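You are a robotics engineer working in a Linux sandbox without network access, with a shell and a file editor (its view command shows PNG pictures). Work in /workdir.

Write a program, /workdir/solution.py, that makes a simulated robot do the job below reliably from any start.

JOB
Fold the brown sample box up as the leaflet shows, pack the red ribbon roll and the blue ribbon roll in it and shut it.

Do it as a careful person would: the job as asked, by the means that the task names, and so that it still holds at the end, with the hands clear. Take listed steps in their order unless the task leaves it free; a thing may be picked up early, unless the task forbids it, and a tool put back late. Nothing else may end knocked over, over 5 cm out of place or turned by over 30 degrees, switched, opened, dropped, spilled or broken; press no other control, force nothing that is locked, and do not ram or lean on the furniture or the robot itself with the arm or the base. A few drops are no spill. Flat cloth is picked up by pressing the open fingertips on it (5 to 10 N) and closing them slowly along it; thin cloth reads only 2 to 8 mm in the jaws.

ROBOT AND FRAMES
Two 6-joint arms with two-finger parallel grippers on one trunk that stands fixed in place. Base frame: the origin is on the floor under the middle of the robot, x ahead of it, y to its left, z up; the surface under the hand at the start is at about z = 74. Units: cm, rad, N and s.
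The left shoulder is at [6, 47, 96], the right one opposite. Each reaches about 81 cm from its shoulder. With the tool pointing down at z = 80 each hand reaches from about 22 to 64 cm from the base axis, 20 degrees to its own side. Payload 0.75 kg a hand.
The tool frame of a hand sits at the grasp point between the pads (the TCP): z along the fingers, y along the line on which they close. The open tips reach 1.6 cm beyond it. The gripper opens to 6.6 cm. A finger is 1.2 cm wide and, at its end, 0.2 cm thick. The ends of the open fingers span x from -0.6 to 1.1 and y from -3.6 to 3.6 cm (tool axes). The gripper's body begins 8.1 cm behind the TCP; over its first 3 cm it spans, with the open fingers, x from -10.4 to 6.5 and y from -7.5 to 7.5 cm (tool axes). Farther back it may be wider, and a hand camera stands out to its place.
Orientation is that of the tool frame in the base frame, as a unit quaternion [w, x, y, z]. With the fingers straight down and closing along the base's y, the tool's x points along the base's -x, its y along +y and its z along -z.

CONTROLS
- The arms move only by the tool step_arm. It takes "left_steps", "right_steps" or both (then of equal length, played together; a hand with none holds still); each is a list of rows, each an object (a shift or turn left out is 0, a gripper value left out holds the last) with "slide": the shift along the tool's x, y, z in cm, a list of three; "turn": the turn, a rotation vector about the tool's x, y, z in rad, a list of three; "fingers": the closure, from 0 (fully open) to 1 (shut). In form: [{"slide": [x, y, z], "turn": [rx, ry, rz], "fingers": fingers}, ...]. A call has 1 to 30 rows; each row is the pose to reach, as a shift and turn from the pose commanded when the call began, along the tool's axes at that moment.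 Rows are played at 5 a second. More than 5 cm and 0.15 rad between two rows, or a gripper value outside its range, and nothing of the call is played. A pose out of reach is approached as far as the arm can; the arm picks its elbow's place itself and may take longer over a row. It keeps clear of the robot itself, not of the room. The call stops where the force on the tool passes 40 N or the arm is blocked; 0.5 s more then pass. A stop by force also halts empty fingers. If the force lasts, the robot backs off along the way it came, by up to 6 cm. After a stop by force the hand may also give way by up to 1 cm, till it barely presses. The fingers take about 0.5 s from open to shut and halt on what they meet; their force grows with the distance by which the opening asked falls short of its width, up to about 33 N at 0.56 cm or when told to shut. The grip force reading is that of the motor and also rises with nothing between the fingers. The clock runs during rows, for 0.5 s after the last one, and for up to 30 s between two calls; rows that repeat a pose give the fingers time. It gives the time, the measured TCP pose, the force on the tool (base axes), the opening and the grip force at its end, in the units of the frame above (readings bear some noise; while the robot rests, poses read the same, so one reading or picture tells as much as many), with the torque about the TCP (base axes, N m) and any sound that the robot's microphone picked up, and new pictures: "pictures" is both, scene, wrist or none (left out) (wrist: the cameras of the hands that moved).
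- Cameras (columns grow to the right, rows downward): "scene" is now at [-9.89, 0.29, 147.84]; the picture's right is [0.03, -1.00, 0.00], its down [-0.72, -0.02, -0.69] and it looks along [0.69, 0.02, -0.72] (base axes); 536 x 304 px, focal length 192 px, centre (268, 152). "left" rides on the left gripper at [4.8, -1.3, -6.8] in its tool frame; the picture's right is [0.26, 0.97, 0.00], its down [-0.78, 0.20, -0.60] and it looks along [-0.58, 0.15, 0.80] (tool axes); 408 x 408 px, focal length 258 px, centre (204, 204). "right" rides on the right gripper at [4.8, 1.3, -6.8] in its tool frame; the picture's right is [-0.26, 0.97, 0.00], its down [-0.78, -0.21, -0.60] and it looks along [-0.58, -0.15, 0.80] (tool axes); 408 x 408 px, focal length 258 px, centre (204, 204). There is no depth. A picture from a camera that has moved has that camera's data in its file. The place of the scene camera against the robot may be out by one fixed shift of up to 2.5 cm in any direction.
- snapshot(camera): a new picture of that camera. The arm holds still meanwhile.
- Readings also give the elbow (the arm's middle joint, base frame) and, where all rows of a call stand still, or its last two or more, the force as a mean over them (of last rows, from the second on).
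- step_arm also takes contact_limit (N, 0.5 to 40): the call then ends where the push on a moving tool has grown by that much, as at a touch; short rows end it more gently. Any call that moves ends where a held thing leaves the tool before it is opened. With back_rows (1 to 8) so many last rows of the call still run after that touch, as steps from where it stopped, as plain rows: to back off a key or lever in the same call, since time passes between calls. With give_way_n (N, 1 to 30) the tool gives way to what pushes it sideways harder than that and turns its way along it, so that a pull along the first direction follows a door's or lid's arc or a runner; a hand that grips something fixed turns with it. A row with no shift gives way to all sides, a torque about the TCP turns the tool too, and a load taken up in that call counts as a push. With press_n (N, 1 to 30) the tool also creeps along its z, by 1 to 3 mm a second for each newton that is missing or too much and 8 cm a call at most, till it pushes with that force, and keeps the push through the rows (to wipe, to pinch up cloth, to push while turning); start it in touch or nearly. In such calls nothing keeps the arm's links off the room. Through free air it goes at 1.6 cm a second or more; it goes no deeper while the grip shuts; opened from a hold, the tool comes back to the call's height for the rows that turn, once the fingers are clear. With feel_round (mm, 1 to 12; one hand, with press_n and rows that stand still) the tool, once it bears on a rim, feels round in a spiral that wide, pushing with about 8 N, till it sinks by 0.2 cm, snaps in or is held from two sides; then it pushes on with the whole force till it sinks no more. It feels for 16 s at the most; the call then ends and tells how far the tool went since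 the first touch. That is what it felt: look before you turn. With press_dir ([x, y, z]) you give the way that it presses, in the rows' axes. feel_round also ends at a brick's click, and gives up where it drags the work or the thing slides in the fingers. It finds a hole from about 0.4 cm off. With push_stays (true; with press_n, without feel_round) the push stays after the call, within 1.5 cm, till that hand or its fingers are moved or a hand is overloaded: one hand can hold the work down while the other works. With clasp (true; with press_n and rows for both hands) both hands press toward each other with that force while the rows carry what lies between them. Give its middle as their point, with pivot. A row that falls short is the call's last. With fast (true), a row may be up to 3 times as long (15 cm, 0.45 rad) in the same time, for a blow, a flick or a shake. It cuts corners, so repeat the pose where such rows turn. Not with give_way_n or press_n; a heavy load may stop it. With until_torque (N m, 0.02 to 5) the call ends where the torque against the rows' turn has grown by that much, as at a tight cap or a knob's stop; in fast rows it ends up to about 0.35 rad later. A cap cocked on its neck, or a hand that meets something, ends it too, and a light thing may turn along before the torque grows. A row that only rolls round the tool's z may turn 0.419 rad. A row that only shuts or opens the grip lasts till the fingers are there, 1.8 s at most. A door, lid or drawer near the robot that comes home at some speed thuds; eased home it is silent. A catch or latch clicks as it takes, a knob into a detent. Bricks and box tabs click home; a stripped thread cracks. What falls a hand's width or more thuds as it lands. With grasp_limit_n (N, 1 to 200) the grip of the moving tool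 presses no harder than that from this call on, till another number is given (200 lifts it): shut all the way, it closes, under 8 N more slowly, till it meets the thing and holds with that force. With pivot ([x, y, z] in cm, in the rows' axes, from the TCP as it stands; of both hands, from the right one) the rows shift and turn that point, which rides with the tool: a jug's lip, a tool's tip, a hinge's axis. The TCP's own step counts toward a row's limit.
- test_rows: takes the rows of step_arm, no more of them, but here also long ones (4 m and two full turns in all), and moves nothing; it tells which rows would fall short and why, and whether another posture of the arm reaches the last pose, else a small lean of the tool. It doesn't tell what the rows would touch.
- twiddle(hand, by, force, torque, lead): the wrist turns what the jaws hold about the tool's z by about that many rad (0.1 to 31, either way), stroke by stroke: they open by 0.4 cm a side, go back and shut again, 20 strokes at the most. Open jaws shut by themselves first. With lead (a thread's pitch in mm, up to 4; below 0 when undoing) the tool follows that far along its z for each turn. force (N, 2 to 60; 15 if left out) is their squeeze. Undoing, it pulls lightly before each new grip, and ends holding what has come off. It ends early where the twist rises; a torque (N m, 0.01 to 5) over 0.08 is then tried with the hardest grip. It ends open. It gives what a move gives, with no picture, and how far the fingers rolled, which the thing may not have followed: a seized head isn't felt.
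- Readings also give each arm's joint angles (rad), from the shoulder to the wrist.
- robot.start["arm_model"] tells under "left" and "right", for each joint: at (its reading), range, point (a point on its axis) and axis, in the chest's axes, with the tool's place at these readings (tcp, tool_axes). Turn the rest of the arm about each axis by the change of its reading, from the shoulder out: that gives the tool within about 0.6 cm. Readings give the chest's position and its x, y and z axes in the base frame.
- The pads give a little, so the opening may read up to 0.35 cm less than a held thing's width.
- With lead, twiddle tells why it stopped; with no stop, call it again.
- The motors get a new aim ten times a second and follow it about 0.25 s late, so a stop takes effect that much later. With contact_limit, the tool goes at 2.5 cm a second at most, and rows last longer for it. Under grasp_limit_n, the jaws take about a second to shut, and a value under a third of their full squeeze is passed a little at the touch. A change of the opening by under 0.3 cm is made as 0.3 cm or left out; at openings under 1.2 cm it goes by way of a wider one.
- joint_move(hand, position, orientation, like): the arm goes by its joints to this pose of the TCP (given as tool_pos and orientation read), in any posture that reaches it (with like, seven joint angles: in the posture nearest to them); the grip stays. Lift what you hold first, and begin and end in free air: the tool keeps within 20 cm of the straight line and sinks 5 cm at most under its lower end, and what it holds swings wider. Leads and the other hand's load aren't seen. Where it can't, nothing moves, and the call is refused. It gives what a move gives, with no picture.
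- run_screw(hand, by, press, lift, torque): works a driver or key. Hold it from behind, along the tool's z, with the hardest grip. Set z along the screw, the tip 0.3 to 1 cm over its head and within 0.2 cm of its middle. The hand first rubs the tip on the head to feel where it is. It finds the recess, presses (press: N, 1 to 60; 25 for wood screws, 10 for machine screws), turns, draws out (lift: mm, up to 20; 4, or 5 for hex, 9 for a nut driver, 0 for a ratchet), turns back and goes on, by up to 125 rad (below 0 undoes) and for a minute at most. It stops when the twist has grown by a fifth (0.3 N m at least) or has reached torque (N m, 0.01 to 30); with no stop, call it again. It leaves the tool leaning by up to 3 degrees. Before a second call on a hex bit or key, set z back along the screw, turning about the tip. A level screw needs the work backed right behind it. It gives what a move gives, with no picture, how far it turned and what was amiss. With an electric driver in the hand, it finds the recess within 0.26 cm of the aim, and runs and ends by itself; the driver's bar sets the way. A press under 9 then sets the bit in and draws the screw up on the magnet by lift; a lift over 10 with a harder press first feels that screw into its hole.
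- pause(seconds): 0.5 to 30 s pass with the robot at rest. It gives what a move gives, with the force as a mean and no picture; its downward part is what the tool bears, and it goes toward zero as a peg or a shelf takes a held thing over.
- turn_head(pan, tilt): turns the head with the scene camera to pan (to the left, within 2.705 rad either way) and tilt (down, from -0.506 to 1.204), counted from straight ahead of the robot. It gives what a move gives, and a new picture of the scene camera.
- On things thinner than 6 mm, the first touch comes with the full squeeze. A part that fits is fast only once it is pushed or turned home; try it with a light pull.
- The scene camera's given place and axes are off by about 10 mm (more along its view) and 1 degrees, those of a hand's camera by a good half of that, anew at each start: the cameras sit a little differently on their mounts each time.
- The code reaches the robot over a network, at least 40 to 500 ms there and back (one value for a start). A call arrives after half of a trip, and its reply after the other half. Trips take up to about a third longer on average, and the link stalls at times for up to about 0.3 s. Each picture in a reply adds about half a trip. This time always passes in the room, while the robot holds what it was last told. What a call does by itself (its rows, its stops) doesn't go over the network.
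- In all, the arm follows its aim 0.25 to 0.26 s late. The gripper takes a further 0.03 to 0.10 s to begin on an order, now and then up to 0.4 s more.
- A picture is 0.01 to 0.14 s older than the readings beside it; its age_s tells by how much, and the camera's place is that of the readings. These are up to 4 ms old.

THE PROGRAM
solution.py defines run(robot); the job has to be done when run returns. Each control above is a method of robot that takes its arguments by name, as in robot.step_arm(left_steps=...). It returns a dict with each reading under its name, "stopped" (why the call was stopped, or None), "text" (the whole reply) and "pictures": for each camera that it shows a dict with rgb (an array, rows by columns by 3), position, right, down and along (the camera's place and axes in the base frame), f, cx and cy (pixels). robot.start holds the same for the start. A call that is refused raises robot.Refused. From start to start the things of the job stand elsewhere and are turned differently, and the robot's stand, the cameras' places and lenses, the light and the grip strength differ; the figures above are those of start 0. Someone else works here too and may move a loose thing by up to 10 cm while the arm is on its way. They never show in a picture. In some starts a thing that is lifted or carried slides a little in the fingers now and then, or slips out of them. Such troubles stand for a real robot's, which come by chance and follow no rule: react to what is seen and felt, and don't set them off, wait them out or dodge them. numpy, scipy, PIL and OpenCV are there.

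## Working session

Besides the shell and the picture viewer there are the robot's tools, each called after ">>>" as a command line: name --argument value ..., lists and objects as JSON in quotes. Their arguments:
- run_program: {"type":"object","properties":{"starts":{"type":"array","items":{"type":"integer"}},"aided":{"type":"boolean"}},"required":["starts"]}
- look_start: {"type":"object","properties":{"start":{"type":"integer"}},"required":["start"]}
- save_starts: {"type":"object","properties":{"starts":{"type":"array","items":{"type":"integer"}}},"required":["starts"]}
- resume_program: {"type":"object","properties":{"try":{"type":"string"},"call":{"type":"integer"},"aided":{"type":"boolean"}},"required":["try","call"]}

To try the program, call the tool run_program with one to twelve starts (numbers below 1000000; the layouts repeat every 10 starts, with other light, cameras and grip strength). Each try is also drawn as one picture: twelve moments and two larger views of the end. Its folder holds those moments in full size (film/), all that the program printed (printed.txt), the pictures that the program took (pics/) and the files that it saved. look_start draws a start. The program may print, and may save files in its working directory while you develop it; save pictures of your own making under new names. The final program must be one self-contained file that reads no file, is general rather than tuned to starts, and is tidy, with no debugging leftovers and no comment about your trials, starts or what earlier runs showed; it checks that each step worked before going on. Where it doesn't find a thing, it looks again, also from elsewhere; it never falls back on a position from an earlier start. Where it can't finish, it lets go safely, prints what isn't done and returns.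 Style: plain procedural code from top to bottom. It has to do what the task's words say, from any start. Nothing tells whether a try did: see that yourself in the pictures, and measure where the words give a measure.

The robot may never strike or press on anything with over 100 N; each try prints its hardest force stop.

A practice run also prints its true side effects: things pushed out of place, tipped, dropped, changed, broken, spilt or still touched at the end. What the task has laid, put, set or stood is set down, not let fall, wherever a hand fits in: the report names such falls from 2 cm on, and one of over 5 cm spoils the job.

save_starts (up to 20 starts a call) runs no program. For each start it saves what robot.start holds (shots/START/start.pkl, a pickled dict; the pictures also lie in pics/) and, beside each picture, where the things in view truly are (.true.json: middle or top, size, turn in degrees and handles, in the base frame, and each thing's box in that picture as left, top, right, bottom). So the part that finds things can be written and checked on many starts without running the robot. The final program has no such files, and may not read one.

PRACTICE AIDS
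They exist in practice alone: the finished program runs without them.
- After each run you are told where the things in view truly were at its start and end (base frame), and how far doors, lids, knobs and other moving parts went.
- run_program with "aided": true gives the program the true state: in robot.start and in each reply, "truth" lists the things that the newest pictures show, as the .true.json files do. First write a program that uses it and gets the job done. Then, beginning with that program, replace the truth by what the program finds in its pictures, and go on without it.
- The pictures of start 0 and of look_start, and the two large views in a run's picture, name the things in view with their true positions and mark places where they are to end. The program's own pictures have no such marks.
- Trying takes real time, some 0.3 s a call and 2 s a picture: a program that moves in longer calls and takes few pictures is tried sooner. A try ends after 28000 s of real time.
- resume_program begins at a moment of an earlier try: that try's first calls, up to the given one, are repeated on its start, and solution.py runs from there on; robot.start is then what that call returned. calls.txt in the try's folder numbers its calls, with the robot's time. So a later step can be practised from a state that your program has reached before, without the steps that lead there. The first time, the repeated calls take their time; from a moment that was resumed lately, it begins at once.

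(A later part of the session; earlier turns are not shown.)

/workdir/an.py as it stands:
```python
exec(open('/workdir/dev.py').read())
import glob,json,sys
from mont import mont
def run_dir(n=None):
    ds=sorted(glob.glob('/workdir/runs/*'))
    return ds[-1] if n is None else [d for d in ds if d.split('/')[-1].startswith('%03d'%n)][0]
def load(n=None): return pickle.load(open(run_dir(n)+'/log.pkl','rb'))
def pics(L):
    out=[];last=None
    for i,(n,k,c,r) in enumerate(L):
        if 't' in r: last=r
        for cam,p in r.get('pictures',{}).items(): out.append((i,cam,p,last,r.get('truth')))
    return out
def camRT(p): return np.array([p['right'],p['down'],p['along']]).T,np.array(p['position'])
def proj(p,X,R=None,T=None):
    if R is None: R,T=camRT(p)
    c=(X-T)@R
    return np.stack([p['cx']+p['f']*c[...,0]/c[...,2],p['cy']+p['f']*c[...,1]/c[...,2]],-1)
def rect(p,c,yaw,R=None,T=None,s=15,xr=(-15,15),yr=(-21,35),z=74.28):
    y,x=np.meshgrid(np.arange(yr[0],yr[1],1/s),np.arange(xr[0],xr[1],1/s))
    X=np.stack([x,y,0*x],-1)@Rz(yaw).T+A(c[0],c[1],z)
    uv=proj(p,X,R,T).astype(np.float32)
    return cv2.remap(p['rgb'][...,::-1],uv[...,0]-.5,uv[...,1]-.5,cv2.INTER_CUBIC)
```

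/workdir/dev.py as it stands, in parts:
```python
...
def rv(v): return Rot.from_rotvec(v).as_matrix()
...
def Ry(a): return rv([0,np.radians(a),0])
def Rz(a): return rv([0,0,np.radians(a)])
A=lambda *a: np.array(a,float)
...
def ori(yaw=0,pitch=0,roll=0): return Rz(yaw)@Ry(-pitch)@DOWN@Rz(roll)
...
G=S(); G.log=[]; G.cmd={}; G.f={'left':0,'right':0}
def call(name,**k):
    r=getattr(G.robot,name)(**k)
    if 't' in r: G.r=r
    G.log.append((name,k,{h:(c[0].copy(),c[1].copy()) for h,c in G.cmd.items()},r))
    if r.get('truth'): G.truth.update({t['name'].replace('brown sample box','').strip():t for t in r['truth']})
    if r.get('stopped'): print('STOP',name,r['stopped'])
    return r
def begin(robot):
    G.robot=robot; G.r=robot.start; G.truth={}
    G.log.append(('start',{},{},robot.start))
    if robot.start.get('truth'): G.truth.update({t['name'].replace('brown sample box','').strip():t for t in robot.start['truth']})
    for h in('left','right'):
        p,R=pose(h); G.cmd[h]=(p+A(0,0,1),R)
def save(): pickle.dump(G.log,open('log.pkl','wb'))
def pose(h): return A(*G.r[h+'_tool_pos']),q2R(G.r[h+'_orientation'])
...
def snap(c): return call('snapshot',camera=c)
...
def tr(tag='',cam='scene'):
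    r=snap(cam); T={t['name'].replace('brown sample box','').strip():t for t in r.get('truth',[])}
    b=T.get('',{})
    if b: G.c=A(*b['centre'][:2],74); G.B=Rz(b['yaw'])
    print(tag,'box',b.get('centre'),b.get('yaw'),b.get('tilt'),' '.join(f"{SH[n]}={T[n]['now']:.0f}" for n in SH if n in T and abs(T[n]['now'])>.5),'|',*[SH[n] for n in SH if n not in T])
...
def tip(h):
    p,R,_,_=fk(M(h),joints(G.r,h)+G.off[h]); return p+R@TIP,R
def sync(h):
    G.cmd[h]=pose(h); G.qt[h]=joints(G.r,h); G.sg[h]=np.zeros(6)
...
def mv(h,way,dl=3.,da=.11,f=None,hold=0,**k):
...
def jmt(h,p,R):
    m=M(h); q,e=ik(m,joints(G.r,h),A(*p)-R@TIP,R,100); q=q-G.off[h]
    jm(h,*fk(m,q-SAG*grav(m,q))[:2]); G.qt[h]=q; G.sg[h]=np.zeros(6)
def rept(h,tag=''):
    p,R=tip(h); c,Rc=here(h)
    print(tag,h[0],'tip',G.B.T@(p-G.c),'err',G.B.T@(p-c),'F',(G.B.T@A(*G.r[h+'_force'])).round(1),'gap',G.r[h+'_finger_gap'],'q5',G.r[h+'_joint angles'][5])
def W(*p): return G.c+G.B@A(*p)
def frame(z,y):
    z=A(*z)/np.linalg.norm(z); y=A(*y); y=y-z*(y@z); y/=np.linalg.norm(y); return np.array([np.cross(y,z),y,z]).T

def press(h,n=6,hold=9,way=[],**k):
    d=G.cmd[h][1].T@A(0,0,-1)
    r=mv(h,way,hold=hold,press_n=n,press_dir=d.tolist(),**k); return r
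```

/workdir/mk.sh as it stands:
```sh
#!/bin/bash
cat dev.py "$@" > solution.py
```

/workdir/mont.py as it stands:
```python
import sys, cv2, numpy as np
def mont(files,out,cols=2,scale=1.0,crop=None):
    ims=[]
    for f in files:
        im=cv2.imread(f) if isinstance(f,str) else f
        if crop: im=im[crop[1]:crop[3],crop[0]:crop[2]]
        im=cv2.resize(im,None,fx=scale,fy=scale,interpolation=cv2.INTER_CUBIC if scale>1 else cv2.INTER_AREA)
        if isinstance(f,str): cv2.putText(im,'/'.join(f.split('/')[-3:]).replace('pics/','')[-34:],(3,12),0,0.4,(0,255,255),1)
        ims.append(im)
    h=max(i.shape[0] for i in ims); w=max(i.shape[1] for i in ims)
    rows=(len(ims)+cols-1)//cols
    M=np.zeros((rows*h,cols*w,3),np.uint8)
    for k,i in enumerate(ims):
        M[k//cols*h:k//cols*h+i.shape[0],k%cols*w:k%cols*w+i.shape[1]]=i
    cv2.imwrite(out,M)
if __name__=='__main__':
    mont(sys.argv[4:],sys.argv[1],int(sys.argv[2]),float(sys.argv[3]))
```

>>> run_program --starts '[1]' --aided true

```text
start 1: the program ran to its end; ended at 36 s after 35 calls; force stops 0; side effects: wj box is still touched; picture: runs/008_start1/film.png
truly, at the start (base frame, cm): brown sample box middle [45.9, 3.9, 74.1], turned -178.0 degrees; ribbon roll middle [35.3, 30.0, 74.9], turned -91.0 degrees; brown sample box inside top [45.9, 3.8, 74.3], turned -178.0 degrees; ribbon roll middle [47.2, 32.2, 74.9], turned -73.0 degrees; brown sample box right front ear middle [35.4, 14.3, 74.1], turned to -0.0 degrees (shut 90.0, open 0.0); brown sample box inner wall middle [45.3, 20.1, 74.1], turned to 0.0 degrees (shut 90.0, open 0.0); brown sample box wall top middle [45.4, 17.3, 74.1], turned to -0.0 degrees (shut 90.0, open 0.0); brown sample box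 front wall middle [45.5, 14.6, 74.1], turned to -0.0 degrees (shut 90.0, open 0.0); brown sample box lid flap middle [47.2, -26.4, 74.1], turned to 0.0 degrees (shut 90.0, open 0.0); brown sample box right side middle [35.8, 3.5, 74.1], turned to -0.0 degrees (shut 90.0, open 0.0); brown sample box left front ear middle [55.6, 15.1, 74.1], turned to -0.0 degrees (shut 90.0, open 0.0); loom cam middle [45.8, -99.5, 74.6], turned 25.0 degrees
truly, at the end (base frame, cm): brown sample box middle [46.5, 4.5, 74.1], turned -178.0 degrees; ribbon roll middle [35.3, 30.0, 74.9], turned -91.0 degrees; ribbon roll middle [47.2, 32.2, 74.9], turned -73.0 degrees; brown sample box back wall middle [46.9, -6.1, 74.1], turned to 0.1 degrees (shut 90.0, open 0.0); brown sample box right side middle [36.4, 4.1, 74.2], turned to 0.5 degrees (shut 90.0, open 0.0); brown sample box right front ear middle [36.0, 14.8, 74.2], turned to -0.0 degrees (shut 90.0, open 0.0); brown sample box right back ear middle [36.8, -6.5, 74.2], turned to 0.0 degrees (shut 90.0, open 0.0); brown sample box left back ear middle [57.0, -5.6, 74.2], turned to 0.0 degrees (shut 90.0, open 0.0); brown sample box left side middle [56.6, 4.9, 74.2], turned to 0.1 degrees (shut 90.0, open 0.0); brown sample box lid middle [47.3, -16.2, 74.2], turned to -0.1 degrees (shut 90.0, open 0.0); brown sample box front wall middle [46.1, 15.1, 74.2], turned to -0.0 degrees (shut 90.0, open 0.0); brown sample box wall top middle [45.9, 17.9, 74.2], turned to 0.0 degrees (shut 90.0, open 0.0); brown sample box right lid wing middle [38.3, -16.9, 74.2], turned to 0.0 degrees (shut 90.0, open 0.0); brown sample box inner wall middle [45.8, 20.7, 74.2], turned to -0.0 degrees (shut 90.0, open 0.0); brown sample box lid flap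 middle [47.7, -25.8, 74.1], turned to 0.0 degrees (shut 90.0, open 0.0); box leaflet middle [75.4, 0.4, 87.3], turned -85.0 degrees
truly, parts that move: brown sample box right front ear turns from 90 (shut) to 0 (open) degrees: -0 at the start, -0 to -0 on the way, -0 at the end; brown sample box inner wall turns from 90 (shut) to 0 (open) degrees: 0 at the start, 0 to 0 on the way, -0 at the end; brown sample box wall top turns from 90 (shut) to 0 (open) degrees: -0 at the start, -0 to -0 on the way, 0 at the end; brown sample box front wall turns from 90 (shut) to 0 (open) degrees: -0 at the start, -0 to -0 on the way, -0 at the end; brown sample box lid flap turns from 90 (shut) to 0 (open) degrees: 0 at the start, 0 to 0 on the way, 0 at the end; brown sample box right side turns from 90 (shut) to 0 (open) degrees: -0 at the start, -0 to 0.5 on the way, 0.5 at the end; brown sample box left front ear turns from 90 (shut) to 0 (open) degrees: -0 at the start, -0 to -0 on the way, -0 at the end; brown sample box back wall turns from 90 (shut) to 0 (open) degrees: -0 at the start, -0 to 0.1 on the way, 0.1 at the end
 r tip [0.24 6.05 1.08] err [ 0.24  0.05 -0.12] F [5.  4.3 2.9] gap 0.0 q5 0.454
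 r tip [-0.19  5.63  0.89] err [-0.19 -0.37 -0.31] F [ 8.   6.4 10.9] gap 0.0 q5 0.429
held box [46.3, 4.4, 74.1] -178.0 0  | LBE FL
 l tip [10.81 -3.11  8.91] err [ 0.08 -0.11  0.45] F [ 4.6 -7.7  1.4] gap 6.6 q5 0.997
 l tip [10.25 -3.11  1.26] err [ 0.11 -0.11 -0.2 ] F [ 2.9 -4.   2.7] gap 6.6 q5 0.838
0.5 l tip [10.17 -3.02  0.83] err [ 0.04 -0.02 -0.13] F [ 0.7 -1.6  3. ] gap 6.6 q5 0.824
0.3 l tip [10.21 -3.07  0.59] err [ 0.07 -0.07 -0.17] F [ 2.9 -4.3  3.4] gap 6.6 q5 0.822
0.15 l tip [10.18 -3.01  0.59] err [ 0.05 -0.01 -0.02] F [ 0.6 -0.8  2.3] gap 6.6 q5 0.819
0.0 l tip [10.15 -2.93  0.5 ] err [0.01 0.07 0.04] F [-0.1 -0.1  5.5] gap 6.6 q5 0.813
pre box [46.4, 4.4, 74.1] -178.0 0  | LFE FL
12.9 l tip [ 9.64 -3.05  0.55] err [ 0.01 -0.05  0.09] F [ 4.6 -6.8  2.8] gap 6.6 q5 0.833
12.6 l tip [ 9.5  -2.9   0.48] err [0.17 0.1  0.03] F [ 5.9 -7.1  2.9] gap 6.6 q5 0.838
12.3 l tip [ 9.43 -2.8   0.56] err [0.4 0.2 0.1] F [ 5.9 -7.8  2.7] gap 6.6 q5 0.843
12.1 l tip [ 9.37 -2.84  0.47] err [0.54 0.16 0.01] F [ 6.8 -7.7  4.1] gap 6.6 q5 0.845
pushed box [46.4, 4.4, 74.1] -178.0 0  | LFE FL
5 l tip [ 9.42 -2.97  0.76] err [ 0.4   0.03 -0.11] F [-5.3  9.2 -3.6] gap 6.6 q5 0.846
5 box [46.4, 4.5, 74.1] -178.0 0  | LFE FL
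10 l tip [ 9.34 -3.12  0.96] err [ 0.38 -0.12 -0.31] F [-2.7  5.8 -4.5] gap 6.6 q5 0.855
10 box [46.4, 4.5, 74.1] -178.0 0  | LFE FL
20 l tip [ 8.87 -2.82  2.19] err [0.13 0.18 0.12] F [-1.   0.8 -4.5] gap 6.6 q5 0.866
20 box [46.4, 4.5, 74.1] -178.0 0  | LFE FL
30 l tip [ 8.53 -2.88  2.81] err [ 0.12  0.12 -0.  ] F [ 1.3 -0.4 -3. ] gap 6.6 q5 0.895
30 box [46.5, 4.5, 74.1] -178.0 0  | LFE FL
45 l tip [ 7.81 -3.    3.77] err [ 0.15 -0.   -0.02] F [-0.1  0.9 -5.2] gap 6.6 q5 0.929
45 box [46.5, 4.5, 74.1] -178.0 0  | LFE FL
60 l tip [ 6.76 -2.99  4.52] err [ 0.08  0.01 -0.01] F [ 5.5 -6.9  1.8] gap 6.6 q5 0.955
60 box [46.5, 4.5, 74.1] -178.0 0  | LFE FL
75 l tip [ 5.7  -2.95  5.06] err [0.15 0.06 0.06] F [ 6.4 -7.7  1.8] gap 6.6 q5 0.984
75 box [46.5, 4.5, 74.1] -178.0 0  | LFE FL
90 l tip [ 4.45 -2.94  5.23] err [0.12 0.06 0.07] F [ 6.4 -7.8  1.1] gap 6.6 q5 1.011
90 box [46.5, 4.5, 74.1] -178.0 0  | LFE FL
released box [46.5, 4.5, 74.1] -178.0 0  | LFE FL
```

```bash
cd /workdir; head -c 900 runs/008*/printed.txt
```

```text
 r tip [0.24 6.05 1.08] err [ 0.24  0.05 -0.12] F [5.  4.3 2.9] gap 0.0 q5 0.454
 r tip [-0.19  5.63  0.89] err [-0.19 -0.37 -0.31] F [ 8.   6.4 10.9] gap 0.0 q5 0.429
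held box [46.3, 4.4, 74.1] -178.0 0  | LBE FL
 l tip [10.81 -3.11  8.91] err [ 0.08 -0.11  0.45] F [ 4.6 -7.7  1.4] gap 6.6 q5 0.997
 l tip [10.25 -3.11  1.26] err [ 0.11 -0.11 -0.2 ] F [ 2.9 -4.   2.7] gap 6.6 q5 0.838
0.5 l tip [10.17 -3.02  0.83] err [ 0.04 -0.02 -0.13] F [ 0.7 -1.6  3. ] gap 6.6 q5 0.824
0.3 l tip [10.21 -3.07  0.59] err [ 0.07 -0.07 -0.17] F [ 2.9 -4.3  3.4] gap 6.6 q5 0.822
0.15 l tip [10.18 -3.01  0.59] err [ 0.05 -0.01 -0.02] F [ 0.6 -0.8  2.3] gap 6.6 q5 0.819
0.0 l tip [10.15 -2.93  0.5 ] err [0.01 0.07 0.04] F [-0.1 -0.1  5.5] gap 6.6 q5 0.813
pre box [46.4, 4.4, 74.1] -178.0 0  | LFE FL
12.9 l tip [ 9.64 -3.05  0.55] err [ 0.01 -0.05  0.09] F [ 4.6 -6.8  2.8] gap 6.6 q5 0.833
12.6 l tip [ 9.5  
```

```bash
cd /workdir; cat > e2.py <<'E'
def run(robot):
    begin(robot)
    try:
        G.B=Rz(-178);G.c=A(45.9,3.9,74)
        h='right'; R=ori(60,30)
        jmt(h,W(0,6,8),R); mv(h,[(W(0,6,1.2),R)],f=1,dl=1.5)
        press(h,12,push_stays=True); rept(h); tr('held')
        h='left'
        for tilt,pre in ((8,1.0),(25,.6),(25,1.2),(40,.6),(40,1.2)):
            R=G.B@Ry(tilt)@frame((0,0,-1),(-1,0,0))
            c=lambda x,z: (W(x,-3,z)+3.3*R[:,1],R)
            mv(h,[c(14.5,5)]); mv(h,[c(13.4,1)],dl=1.5)
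            z0=.2*np.sin(np.radians(tilt))
            mv(h,[c(13.4,z0-.1)],dl=.3); rept(h,'down')
            mv(h,[c(12.7-pre,z0-.05)],dl=.2); rept(h,'push')
            r=5.1-pre
            for a in (8,16,30):
                mv(h,[c(7.6+r*np.cos(np.radians(a)),z0+5*np.sin(np.radians(a)))],dl=.15); rept(h,a); tr((tilt,pre,a),'left')
            if G.truth['right side']['now']>10: break
        for a in (45,60,75,90):
            mv(h,[c(7.6+4.*np.cos(np.radians(a)),z0+4.*np.sin(np.radians(a)))],dl=.3); tr(a,'left')
        snap('right')
        mv(h,[c(14,5)]); tr('released','left')
    finally: save()
E
./mk.sh e2.py
```

```text
(no output)
```

>>> run_program --starts '[1]' --aided true

```text
start 1: the program crashed; ended at 7 s after 4 calls; force stops 0; side effects: wj box is still touched; picture: runs/009_start1/film.png
truly, at the start (base frame, cm): brown sample box middle [45.9, 3.9, 74.1], turned -178.0 degrees; ribbon roll middle [35.3, 30.0, 74.9], turned -91.0 degrees; brown sample box inside top [45.9, 3.8, 74.3], turned -178.0 degrees; ribbon roll middle [47.2, 32.2, 74.9], turned -73.0 degrees; brown sample box right front ear middle [35.4, 14.3, 74.1], turned to -0.0 degrees (shut 90.0, open 0.0); brown sample box inner wall middle [45.3, 20.1, 74.1], turned to 0.0 degrees (shut 90.0, open 0.0); brown sample box wall top middle [45.4, 17.3, 74.1], turned to -0.0 degrees (shut 90.0, open 0.0); brown sample box front wall middle [45.5, 14.6, 74.1], turned to -0.0 degrees (shut 90.0, open 0.0); brown sample box lid flap middle [47.2, -26.4, 74.1], turned to 0.0 degrees (shut 90.0, open 0.0); brown sample box right side middle [35.8, 3.5, 74.1], turned to -0.0 degrees (shut 90.0, open 0.0); brown sample box left front ear middle [55.6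, 15.1, 74.1], turned to -0.0 degrees (shut 90.0, open 0.0); loom cam middle [45.8, -99.5, 74.6], turned 25.0 degrees
truly, at the end (base frame, cm): brown sample box middle [46.5, 4.5, 74.1], turned -178.0 degrees; ribbon roll middle [35.3, 30.0, 74.9], turned -91.0 degrees; brown sample box inside top [46.5, 4.4, 74.3], turned -178.0 degrees; ribbon roll middle [47.2, 32.2, 74.9], turned -73.0 degrees; brown sample box back wall middle [46.9, -6.1, 74.2], turned to 0.1 degrees (shut 90.0, open 0.0); brown sample box right back ear middle [36.8, -6.4, 74.2], turned to 0.1 degrees (shut 90.0, open 0.0); brown sample box left back ear middle [57.0, -5.6, 74.2], turned to 0.1 degrees (shut 90.0, open 0.0); brown sample box right side middle [36.4, 4.1, 74.2], turned to 0.1 degrees (shut 90.0, open 0.0); brown sample box left side middle [56.6, 4.9, 74.2], turned to 0.1 degrees (shut 90.0, open 0.0); brown sample box lid middle [47.3, -16.2, 74.2], turned to -0.1 degrees (shut 90.0, open 0.0); brown sample box front wall middle [46.1, 15.2, 74.2], turned to 0.2 degrees (shut 90.0, open 0.0); brown sample box right lid wing middle [38.2, -16.9, 74.2], turned to 0.0 degrees (shut 90.0, open 0.0); brown sample box right front ear middle [36.0, 14.9, 74.2], turned to -0.0 degrees (shut 90.0, open 0.0); brown sample box wall top middle [45.9, 17.9, 74.2], turned to -0.0 degrees (shut 90.0, open 0.0); brown sample box left front ear middle [56.1, 15.7, 74.2], turned to -0.0 degrees (shut 90.0, open 0.0); brown sample box inner wall middle [45.8, 20.7, 74.2], turned to -0.0 degrees (shut 90.0, open 0.0)
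truly, parts that move: brown sample box right front ear turns from 90 (shut) to 0 (open) degrees: -0 at the start, -0 to -0 on the way, -0 at the end; brown sample box inner wall turns from 90 (shut) to 0 (open) degrees: 0 at the start, 0 to 0 on the way, -0 at the end; brown sample box wall top turns from 90 (shut) to 0 (open) degrees: -0 at the start, -0 to -0 on the way, -0 at the end; brown sample box front wall turns from 90 (shut) to 0 (open) degrees: -0 at the start, -0 to 0.2 on the way, 0.2 at the end; brown sample box lid flap turns from 90 (shut) to 0 (open) degrees: 0 at the start, 0 to 0 on the way, 0 at the end; brown sample box right side turns from 90 (shut) to 0 (open) degrees: -0 at the start, -0 to 0.1 on the way, 0.1 at the end; brown sample box left front ear turns from 90 (shut) to 0 (open) degrees: -0 at the start, -0 to -0 on the way, -0 at the end; brown sample box back wall turns from 90 (shut) to 0 (open) degrees: -0 at the start, -0 to 0.1 on the way, 0.1 at the end
 r tip [-0.35  5.45  0.85] err [-0.35 -0.55 -0.35] F [ 8.3  6.8 14.1] gap 0.0 q5 0.421
held box [46.5, 4.5, 74.1] -178.0 0  | LBE LW
Traceback (most recent call last):
  File "solution.py", line 141, in run
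    mv(h,[c(14.5,5)]); mv(h,[c(13.4,1)],dl=1.5)
    ~~^^^^^^^^^^^^^^^
  File "solution.py", line 106, in mv
    rows=plan(h,way,dl,da) if way else [(G.cmd[h],G.qt[h],G.sg[h])]
         ~~~~^^^^^^^^^^^^^
  File "solution.py", line 98, in plan
    m=M(h); q=G.qt[h]; out=[]; sg=G.sg[h]
              ~~~~^^^
KeyError: 'left'
```

```bash
cd /workdir; sed -i "s/p,R=pose(h); G.cmd\[h\]=(p+A(0,0,1),R)/sync(h); q=G.qt[h]; G.cmd[h]=fk(M(h),q-SAG*grav(M(h),q))[:2]/" dev.py; sed -i "s/^        h='left'$/        h='left'; jmt(h,W(11,-3,8),G.B@Ry(8)@frame((0,0,-1),(-1,0,0)))/" e2.py; ./mk.sh e2.py
```

```text
(no output)
```

>>> run_program --starts '[1]' --aided true

```text
start 1: the program ran to its end; ended at 87 s after 66 calls; force stops 0; side effects: wj box is still touched; picture: runs/010_start1/film.png
truly, at the start (base frame, cm): brown sample box middle [45.9, 3.9, 74.1], turned -178.0 degrees; ribbon roll middle [35.3, 30.0, 74.9], turned -91.0 degrees; brown sample box inside top [45.9, 3.8, 74.3], turned -178.0 degrees; ribbon roll middle [47.2, 32.2, 74.9], turned -73.0 degrees; brown sample box right front ear middle [35.4, 14.3, 74.1], turned to -0.0 degrees (shut 90.0, open 0.0); brown sample box inner wall middle [45.3, 20.1, 74.1], turned to 0.0 degrees (shut 90.0, open 0.0); brown sample box wall top middle [45.4, 17.3, 74.1], turned to -0.0 degrees (shut 90.0, open 0.0); brown sample box front wall middle [45.5, 14.6, 74.1], turned to -0.0 degrees (shut 90.0, open 0.0); brown sample box lid flap middle [47.2, -26.4, 74.1], turned to 0.0 degrees (shut 90.0, open 0.0); brown sample box right side middle [35.8, 3.5, 74.1], turned to -0.0 degrees (shut 90.0, open 0.0); brown sample box left front ear middle [55.6, 15.1, 74.1], turned to -0.0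 degrees (shut 90.0, open 0.0); loom cam middle [45.8, -99.5, 74.6], turned 25.0 degrees
truly, at the end (base frame, cm): brown sample box middle [47.4, 4.8, 74.1], turned 180.0 degrees; ribbon roll middle [35.3, 30.0, 74.9], turned -91.0 degrees; brown sample box inside top [47.4, 4.7, 74.3], turned 180.0 degrees; brown sample box back wall middle [47.4, -5.8, 74.1], turned to 0.1 degrees (shut 90.0, open 0.0); brown sample box right side middle [37.3, 4.9, 74.2], turned to 0.5 degrees (shut 90.0, open 0.0); brown sample box right back ear middle [37.3, -5.7, 74.2], turned to 0.0 degrees (shut 90.0, open 0.0); brown sample box left back ear middle [57.5, -5.8, 74.2], turned to 0.1 degrees (shut 90.0, open 0.0); brown sample box left side middle [57.6, 4.8, 74.2], turned to 0.1 degrees (shut 90.0, open 0.0); brown sample box lid middle [47.3, -15.9, 74.2], turned to -0.1 degrees (shut 90.0, open 0.0); brown sample box front wall middle [47.5, 15.5, 74.2], turned to 0.2 degrees (shut 90.0, open 0.0); brown sample box right lid wing middle [38.2, -16.2, 74.2], turned to -0.0 degrees (shut 90.0, open 0.0); brown sample box left lid wing middle [56.4, -16.3, 74.2], turned to 0.0 degrees (shut 90.0, open 0.0); brown sample box wall top middle [47.5, 18.3, 74.2], turned to -0.0 degrees (shut 90.0, open 0.0); brown sample box inner wall middle [47.5, 21.0, 74.2], turned to -0.0 degrees (shut 90.0, open 0.0); brown sample box left front ear middle [57.6, 15.5, 74.2], turned to -0.0 degrees (shut 90.0, open 0.0); brown sample box lid flap middle [47.3, -25.5, 74.2], turned to 0.0 degrees (shut 90.0, open 0.0)
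truly, parts that move: brown sample box right front ear turns from 90 (shut) to 0 (open) degrees: -0 at the start, -0 to -0 on the way, -0 at the end; brown sample box inner wall turns from 90 (shut) to 0 (open) degrees: 0 at the start, 0 to 0 on the way, -0 at the end; brown sample box wall top turns from 90 (shut) to 0 (open) degrees: -0 at the start, -0 to -0 on the way, -0 at the end; brown sample box front wall turns from 90 (shut) to 0 (open) degrees: -0 at the start, -0 to 0.2 on the way, 0.2 at the end; brown sample box lid flap turns from 90 (shut) to 0 (open) degrees: 0 at the start, 0 to 0 on the way, 0 at the end; brown sample box right side turns from 90 (shut) to 0 (open) degrees: -0 at the start, -0 to 1.6 on the way, 0.5 at the end; brown sample box left front ear turns from 90 (shut) to 0 (open) degrees: -0 at the start, -0 to -0 on the way, -0 at the end; brown sample box back wall turns from 90 (shut) to 0 (open) degrees: -0 at the start, -0 to 0.1 on the way, 0.1 at the end
p [ 9.13 -2.97  2.04] err [ 0.07  0.03 -0.13] F [-0.4 -0.4 -4.9] gap 6.6 q5 0.707
(25, 0.6, 8) box [46.8, 4.7, 74.1] -178.0 0 RS=1 | LW FL
16 l tip [ 8.96 -2.95  2.81] err [ 0.03  0.05 -0.04] F [-0.1 -0.1 -5.1] gap 6.6 q5 0.719
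(25, 0.6, 16) box [46.8, 4.7, 74.1] -178.0 0 RS=1 | LFE FL
30 l tip [ 8.49 -2.94  3.91] err [-0.02  0.06 -0.07] F [-0.5  1.4 -3.5] gap 6.6 q5 0.738
(25, 0.6, 30) box [46.8, 4.8, 74.1] -178.0 0 RS=1 | LFE FL
down l tip [10.36 -2.78  1.57] err [-0.05  0.22  0.2 ] F [ 4.1 -6.5  5.8] gap 6.6 q5 0.679
push l tip [ 9.59 -2.42  1.49] err [1.08 0.58 0.06] F [ 9.2 -8.   6. ] gap 6.6 q5 0.689
8 l tip [ 8.95 -2.43  2.16] err [ 0.48  0.57 -0.02] F [-0.8  6.5 -4.1] gap 6.6 q5 0.703
(25, 1.2, 8) box [47.2, 4.8, 74.1] -179.0 0 RS=1 | LW FL
16 l tip [ 8.35 -2.92  2.84] err [-0.01  0.13 -0.02] F [-0.4  1.4 -5.1] gap 6.6 q5 0.709
(25, 1.2, 16) box [47.2, 4.8, 74.1] -179.0 0 RS=1 | LFE FL
30 l tip [ 8.14 -2.92  3.86] err [ 0.15  0.13 -0.12] F [ 0.1 -0.8 -6. ] gap 6.6 q5 0.731
(25, 1.2, 30) box [47.2, 4.8, 74.1] -179.0 0 RS=1 | LFE FL
down l tip [10.78 -2.74  2.3 ] err [-0.09  0.27  0.15] F [ 3.2 -5.4  6.6] gap 6.6 q5 0.71
push l tip [10.31 -2.27  2.36] err [0.74 0.73 0.16] F [ 4.1 -6.6  3.6] gap 6.6 q5 0.709
8 l tip [ 9.32 -2.91  3.13] err [-0.21  0.09  0.18] F [-2.3  4.4 -5.4] gap 6.6 q5 0.712
(40, 0.6, 8) box [47.2, 4.8, 74.1] -179.0 0 RS=1 | LW FL
16 l tip [ 9.4  -3.    3.58] err [-0.    0.   -0.04] F [-0.5  2.  -4.8] gap 6.6 q5 0.721
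(40, 0.6, 16) box [47.2, 4.8, 74.1] -179.0 0 RS=1 | LFE FL
30 l tip [ 9.02 -2.94  4.73] err [ 0.05  0.06 -0.01] F [-0.2  0.  -5.5] gap 6.6 q5 0.73
(40, 0.6, 30) box [47.2, 4.8, 74.1] -179.0 0 RS=1 | LFE FL
down l tip [10.8  -2.85  2.29] err [-0.07  0.16  0.14] F [ 4.  -6.9  7.5] gap 6.6 q5 0.714
push l tip [10.02 -2.15  2.34] err [1.05 0.85 0.14] F [ 9.5 -9.5  9.8] gap 6.6 q5 0.7
8 l tip [ 9.83 -2.58  2.5 ] err [ 0.9   0.42 -0.44] F [ 3.7  0.9 -4.5] gap 6.6 q5 0.712
(40, 1.2, 8) box [47.4, 4.8, 74.1] 180.0 0 RS=2 | LFE FL
16 l tip [ 8.99 -3.08  3.4 ] err [ 0.17 -0.04 -0.22] F [-2.5  6.4 -5.3] gap 6.6 q5 0.714
(40, 1.2, 16) box [47.4, 4.8, 74.1] 180.0 0  | LW FL
30 l tip [ 8.44 -3.06  4.63] err [-0.01 -0.01 -0.12] F [-0.6 -0.4 -4.3] gap 6.6 q5 0.721
(40, 1.2, 30) box [47.4, 4.8, 74.1] 180.0 0  | LW FL
45 box [47.4, 4.8, 74.1] 180.0 0  | LFE FL
60 box [47.4, 4.8, 74.1] 180.0 0  | LFE FL
75 box [47.4, 4.8, 74.1] 180.0 0  | LFE FL
90 box [47.4, 4.8, 74.1] 180.0 0  | LFE FL
released box [47.4, 4.8, 74.1] 180.0 0  | LFE FL
```

```bash
cd /workdir; head -22 runs/010*/printed.txt | cut -c1-110; python3 -c "
exec(open('an.py').read())
P=[p for p in pics(load(8)) if p[0]>0 and p[1]=='left'][:4]+[p for p in pics(load(10)) if p[0]>0 and p[1]=='left'][::3][:5]
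g=lambda im:(255*(im/255.)**.8).astype('uint8')
mont([g(p[2]['rgb'][...,::-1]) for p in [P[i] for i in (1,2,3,4,6,8)]],'v/a.png',3,1.2,(0,40,408,300))
"
```

```text
 r tip [-0.41  5.52  0.97] err [-0.41 -0.48 -0.23] F [ 7.6  6.1 13.1] gap 0.0 q5 0.428
held box [46.5, 4.5, 74.1] -178.0 0  | LBE LW
down l tip [10.02 -2.82  0.49] err [-0.12  0.18  0.1 ] F [ 3.8 -4.9  4.5] gap 6.6 q5 0.822
push l tip [ 9.33 -2.59  0.49] err [0.89 0.41 0.05] F [ 9.1 -8.9  6.7] gap 6.6 q5 0.85
8 l tip [ 8.53 -2.99  1.11] err [ 0.13  0.01 -0.07] F [ 0.   0.1 -4.4] gap 6.6 q5 0.862
(8, 1.0, 8) box [46.7, 4.7, 74.1] -178.0 0 RS=1 | LW FL
16 l tip [ 8.41 -2.97  1.71] err [ 0.13  0.03 -0.15] F [ 2.   0.  -4.5] gap 6.6 q5 0.876
(8, 1.0, 16) box [46.7, 4.7, 74.1] -178.0 0 RS=1 | LW FL
30 l tip [ 7.94 -2.9   3.04] err [0.05 0.1  0.06] F [ 0.6 -0.2 -4.2] gap 6.6 q5 0.906
(8, 1.0, 30) box [46.7, 4.7, 74.1] -178.0 0 RS=1 | LFE FL
down l tip [10.3  -2.87  1.54] err [-0.11  0.13  0.16] F [ 3.8 -6.3  4.6] gap 6.6 q5 0.684
push l tip [ 9.88 -2.55  1.51] err [0.77 0.45 0.08] F [ 6.8 -6.   5.9] gap 6.6 q5 0.689
8 l tip [ 9.13 -2.97  2.04] err [ 0.07  0.03 -0.13] F [-0.4 -0.4 -4.9] gap 6.6 q5 0.707
(25, 0.6, 8) box [46.8, 4.7, 74.1] -178.0 0 RS=1 | LW FL
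16 l tip [ 8.96 -2.95  2.81] err [ 0.03  0.05 -0.04] F [-0.1 -0.1 -5.1] gap 6.6 q5 0.719
(25, 0.6, 16) box [46.8, 4.7, 74.1] -178.0 0 RS=1 | LFE FL
30 l tip [ 8.49 -2.94  3.91] err [-0.02  0.06 -0.07] F [-0.5  1.4 -3.5] gap 6.6 q5 0.738
(25, 0.6, 30) box [46.8, 4.8, 74.1] -178.0 0 RS=1 | LFE FL
down l tip [10.36 -2.78  1.57] err [-0.05  0.22  0.2 ] F [ 4.1 -6.5  5.8] gap 6.6 q5 0.679
push l tip [ 9.59 -2.42  1.49] err [1.08 0.58 0.06] F [ 9.2 -8.   6. ] gap 6.6 q5 0.689
8 l tip [ 8.95 -2.43  2.16] err [ 0.48  0.57 -0.02] F [-0.8  6.5 -4.1] gap 6.6 q5 0.703
(25, 1.2, 8) box [47.2, 4.8, 74.1] -179.0 0 RS=1 | LW FL
```

View /workdir/v/a.png

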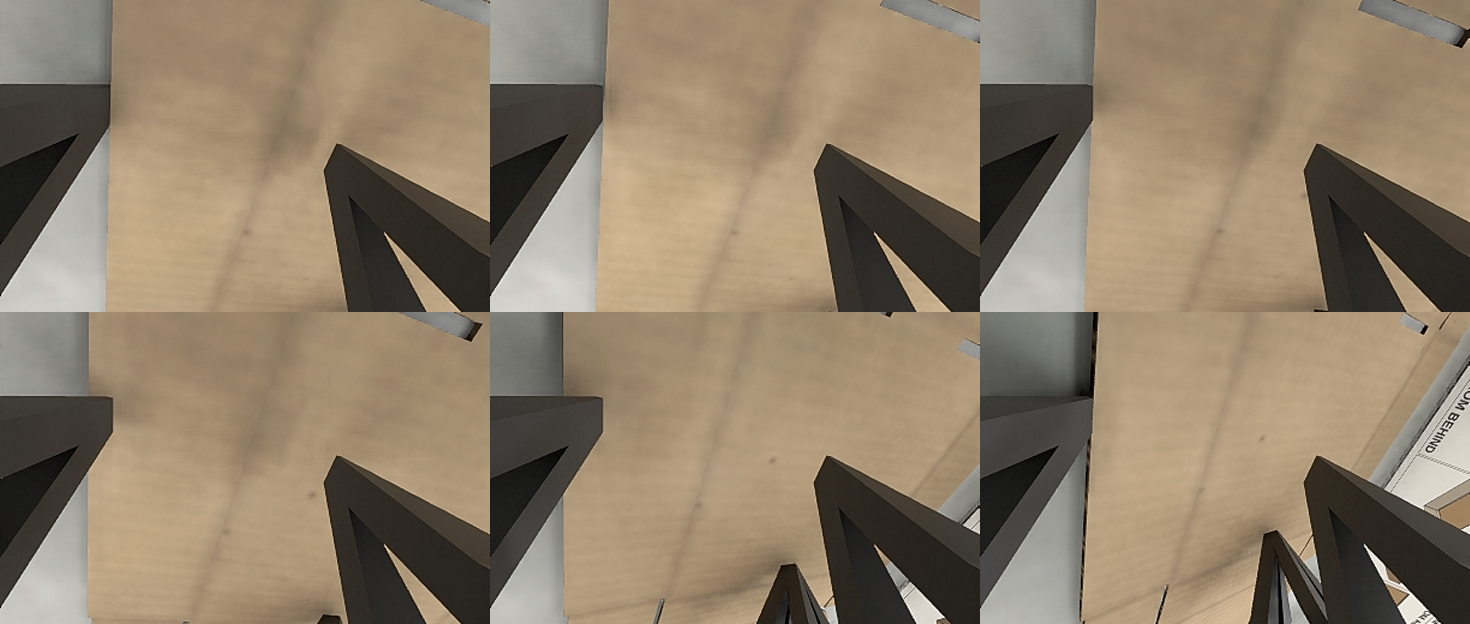

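```bash
cd /workdir; cat > e2.py <<'E'
def ang(n,cam='left'):
    r=snap(cam); return [(t['now'],t['centre'][2]) for t in r['truth'] if t['name'].endswith(n)]
def run(robot):
    begin(robot)
    try:
        G.B=Rz(-178);G.c=A(45.9,3.9,74)
        h='right'; R=ori(60,28)
        jmt(h,W(0,2,8),R); mv(h,[(W(0,2,1.2),R)],f=1,dl=1.5)
        press(h,24,push_stays=True); rept(h); tr('held')
        h='left'; jmt(h,W(11,-3,8),G.B@Ry(8)@frame((0,0,-1),(-1,0,0)))
        for tilt,pre,mode in ((15,1.5,'slow'),(15,1.5,'fast'),(15,2.5,'fast')):
            R=G.B@Ry(tilt)@frame((0,.15,-1),(-1,0,0))
            c=lambda x,z: (W(x,-3,z)+3.3*R[:,1],R)
            mv(h,[c(14.5,4)]); mv(h,[c(13.4,1)],dl=1.5)
            z0=.2*np.sin(np.radians(tilt))+.07
            mv(h,[c(13.4,z0-.1)],dl=.3); rept(h,'down')
            mv(h,[c(12.7-pre,z0-.05)],dl=.2); rept(h,'push')
            if mode=='slow':
                for z in (.1,.2,.3,.4,.5,.6,.8):
                    mv(h,[c(12.7-pre,z0+z)]); rept(h,ang('right side'))
            else:
                mv(h,[c(12.7-pre,z0+1.8)]); rept(h,ang('right side'))
            tr(mode,'left')
            if G.truth['right side']['now']>10: break
        mv(h,[c(14,5)]); tr('released','left')
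    finally: save()
E
./mk.sh e2.py
```

```text
(no output)
```

>>> run_program --starts '[1]' --aided true

```text
start 1: the program ran to its end; ended at 46 s after 40 calls; force stops 0; side effects: wj box is still touched; picture: runs/011_start1/film.png
truly, at the start (base frame, cm): brown sample box middle [45.9, 3.9, 74.1], turned -178.0 degrees; ribbon roll middle [35.3, 30.0, 74.9], turned -91.0 degrees; brown sample box inside top [45.9, 3.8, 74.3], turned -178.0 degrees; ribbon roll middle [47.2, 32.2, 74.9], turned -73.0 degrees; brown sample box right front ear middle [35.4, 14.3, 74.1], turned to -0.0 degrees (shut 90.0, open 0.0); brown sample box inner wall middle [45.3, 20.1, 74.1], turned to 0.0 degrees (shut 90.0, open 0.0); brown sample box wall top middle [45.4, 17.3, 74.1], turned to -0.0 degrees (shut 90.0, open 0.0); brown sample box front wall middle [45.5, 14.6, 74.1], turned to -0.0 degrees (shut 90.0, open 0.0); brown sample box lid flap middle [47.2, -26.4, 74.1], turned to 0.0 degrees (shut 90.0, open 0.0); brown sample box right side middle [35.8, 3.5, 74.1], turned to -0.0 degrees (shut 90.0, open 0.0); brown sample box left front ear middle [55.6, 15.1, 74.1], turned to -0.0 degrees (shut 90.0, open 0.0); loom cam middle [45.8, -99.5, 74.6], turned 25.0 degrees
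truly, at the end (base frame, cm): brown sample box middle [48.2, 5.9, 74.1], turned -179.0 degrees; ribbon roll middle [35.3, 30.0, 74.9], turned -91.0 degrees; brown sample box inside top [48.2, 5.7, 74.3], turned -179.0 degrees; ribbon roll middle [47.2, 32.2, 74.9], turned -73.0 degrees; brown sample box right side middle [38.1, 5.7, 74.2], turned to 0.3 degrees (shut 90.0, open 0.0); brown sample box back wall middle [48.4, -4.7, 74.2], turned to 0.2 degrees (shut 90.0, open 0.0); brown sample box right front ear middle [37.9, 16.5, 74.2], turned to 0.0 degrees (shut 90.0, open 0.0); brown sample box left side middle [58.3, 6.1, 74.2], turned to 0.1 degrees (shut 90.0, open 0.0); brown sample box right back ear middle [38.3, -4.8, 74.2], turned to 0.1 degrees (shut 90.0, open 0.0); brown sample box front wall middle [48.0, 16.5, 74.2], turned to 0.6 degrees (shut 90.0, open 0.0); brown sample box left back ear middle [58.5, -4.5, 74.2], turned to 0.2 degrees (shut 90.0, open 0.0); brown sample box wall top middle [48.0, 19.3, 74.2], turned to -0.0 degrees (shut 90.0, open 0.0); brown sample box lid middle [48.6, -14.8, 74.2], turned to -0.2 degrees (shut 90.0, open 0.0); brown sample box inner wall middle [47.9, 22.1, 74.2], turned to -0.0 degrees (shut 90.0, open 0.0); brown sample box right lid wing middle [39.5, -15.3, 74.2], turned to 0.0 degrees (shut 90.0, open 0.0); box leaflet middle [75.4, 0.4, 87.3], turned -85.0 degrees
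truly, parts that move: brown sample box right front ear turns from 90 (shut) to 0 (open) degrees: -0 at the start, -0 to -0 on the way, 0 at the end; brown sample box inner wall turns from 90 (shut) to 0 (open) degrees: 0 at the start, 0 to 0 on the way, -0 at the end; brown sample box wall top turns from 90 (shut) to 0 (open) degrees: -0 at the start, -0 to -0 on the way, -0 at the end; brown sample box front wall turns from 90 (shut) to 0 (open) degrees: -0 at the start, -0 to 0.6 on the way, 0.6 at the end; brown sample box lid flap turns from 90 (shut) to 0 (open) degrees: 0 at the start, 0 to 0 on the way, 0 at the end; brown sample box right side turns from 90 (shut) to 0 (open) degrees: -0 at the start, -0 to 8.4 on the way, 0.3 at the end; brown sample box left front ear turns from 90 (shut) to 0 (open) degrees: -0 at the start, -0 to -0 on the way, -0 at the end; brown sample box back wall turns from 90 (shut) to 0 (open) degrees: -0 at the start, -0 to 0.2 on the way, 0.2 at the end
 r tip [-0.99  0.67  0.92] err [-0.99 -1.33 -0.28] F [10.6 10.2 23.2] gap 0.0 q5 0.52
held box [47.1, 5.4, 74.1] -178.0 0  | LBE LW
down l tip [10.17 -2.88  1.  ] err [-0.05  0.12  0.13] F [ 2.6 -5.1  5.7] gap 6.6 q5 0.513
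push l tip [ 9.17 -2.49  0.97] err [1.16 0.51 0.04] F [10.7 -8.9  5.8] gap 6.6 q5 0.543
[(0.2, 74.2)] l tip [ 9.13 -2.49  1.02] err [ 1.11  0.51 -0.06] F [ 4.3 -2.6 -2.4] gap 6.6 q5 0.546
[(0.6, 74.2)] l tip [ 9.   -2.63  1.01] err [ 0.99  0.37 -0.17] F [ 5.4 -0.3 -4.7] gap 6.6 q5 0.548
[(1.3, 74.2)] l tip [ 9.   -2.61  1.07] err [ 0.98  0.39 -0.21] F [ 4.2 -0.9 -4.6] gap 6.6 q5 0.553
[(1.7, 74.2)] l tip [ 8.95 -2.7   1.05] err [ 0.94  0.3  -0.32] F [ 3.7 -0.2 -4.3] gap 6.6 q5 0.555
[(2.1, 74.2)] l tip [ 8.93 -2.67  1.15] err [ 0.92  0.33 -0.32] F [ 3.8  0.2 -4. ] gap 6.6 q5 0.555
[(2.5, 74.3)] l tip [ 8.92 -2.63  1.19] err [ 0.91  0.37 -0.38] F [ 3.9  0.1 -5.8] gap 6.6 q5 0.557
[(4.5, 74.3)] l tip [ 8.85 -2.73  1.32] err [ 0.84  0.27 -0.45] F [ 1.2  2.2 -6.7] gap 6.6 q5 0.562
slow box [47.6, 5.9, 74.1] -178.0 0 RS=4 | LW FL
down l tip [10.16 -2.88  1.02] err [-0.06  0.13  0.14] F [ 3.9 -5.8  6.3] gap 6.6 q5 0.503
push l tip [ 9.37 -2.53  0.89] err [ 1.36  0.47 -0.04] F [ 12.1 -10.2   8.2] gap 6.6 q5 0.539
[(0.1, 74.1)] l tip [ 7.97 -3.03  3.  ] err [-0.04 -0.03  0.23] F [-2.1  2.8 -4.7] gap 6.6 q5 0.565
fast box [47.7, 5.9, 74.1] -179.0 0  | LW FL
down l tip [10.08 -2.95  1.02] err [-0.13  0.05  0.14] F [ 6.8 -7.4  6.9] gap 6.6 q5 0.496
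push l tip [ 9.23 -2.33  0.95] err [2.22 0.67 0.02] F [ 20.1 -16.2  17.6] gap 6.6 q5 0.564
[(0.3, 74.2)] l tip [ 8.88 -2.42  1.69] err [ 1.87  0.58 -1.09] F [ 7.1 -0.3 -7.4] gap 6.6 q5 0.593
fast box [48.2, 5.9, 74.1] -179.0 0 FW=1 | LW FL
released box [48.2, 5.9, 74.1] -179.0 0 FW=1 | LW FL
```

```bash
cd /workdir; cat > e2.py <<'E'
def ang(n,cam='left'):
    r=snap(cam); return [(t['now']) for t in r['truth'] if t['name'].endswith(n)]
def run(robot):
    begin(robot)
    try:
        G.B=Rz(-178);G.c=A(45.9,3.9,74)
        h='left'; R0=G.B@frame((0,.3,-1),(-1,0,0)); ax=G.B[:,1]
        jmt(h,W(11,-3,8),R0)
        for pn,gl in ((15,8),(25,14),(28,25)):
            R=rv(ax*np.radians(3))@R0
            mv(h,[(W(9.7,-2,4),R)],f=0); mv(h,[(W(9.7,-2,.7),R)],dl=1.5); rept(h,'hover')
            press(h,pn,hold=12); rept(h,'pressed'); tr('','left')
            press(h,pn,hold=8,f=1,grasp_limit_n=gl); rept(h,'pinched'); print(G.r['left_grip_force'])
            for a in (5,5,5,10,10):
                p0,Rc=G.cmd[h]; gap=G.r['left_finger_gap']
                piv=A(.39,gap/2,1.6); w=Rc.T@(-ax)*np.radians(a)
                st=[{'turn':(w*k/5).tolist()} for k in range(1,6)]
                call('step_arm',left_steps=st,pivot=piv.tolist(),press_n=pn,press_dir=(pose(h)[1].T@A(0,0,-1)).tolist())
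                sync(h); an=ang('right side'); rept(h,(pn,gl,an,np.degrees(np.arcsin(tip(h)[1][2,1])).round(1)))
                if not an or an[0]<1.5: break
            mv(h,[],f=0,hold=3); p,R=tip(h); mv(h,[(p+A(0,0,4),R)]); tr('released','left')
            if G.truth['right side']['now']>10: break
    finally: save()
E
./mk.sh e2.py
```

```text
(no output)
```

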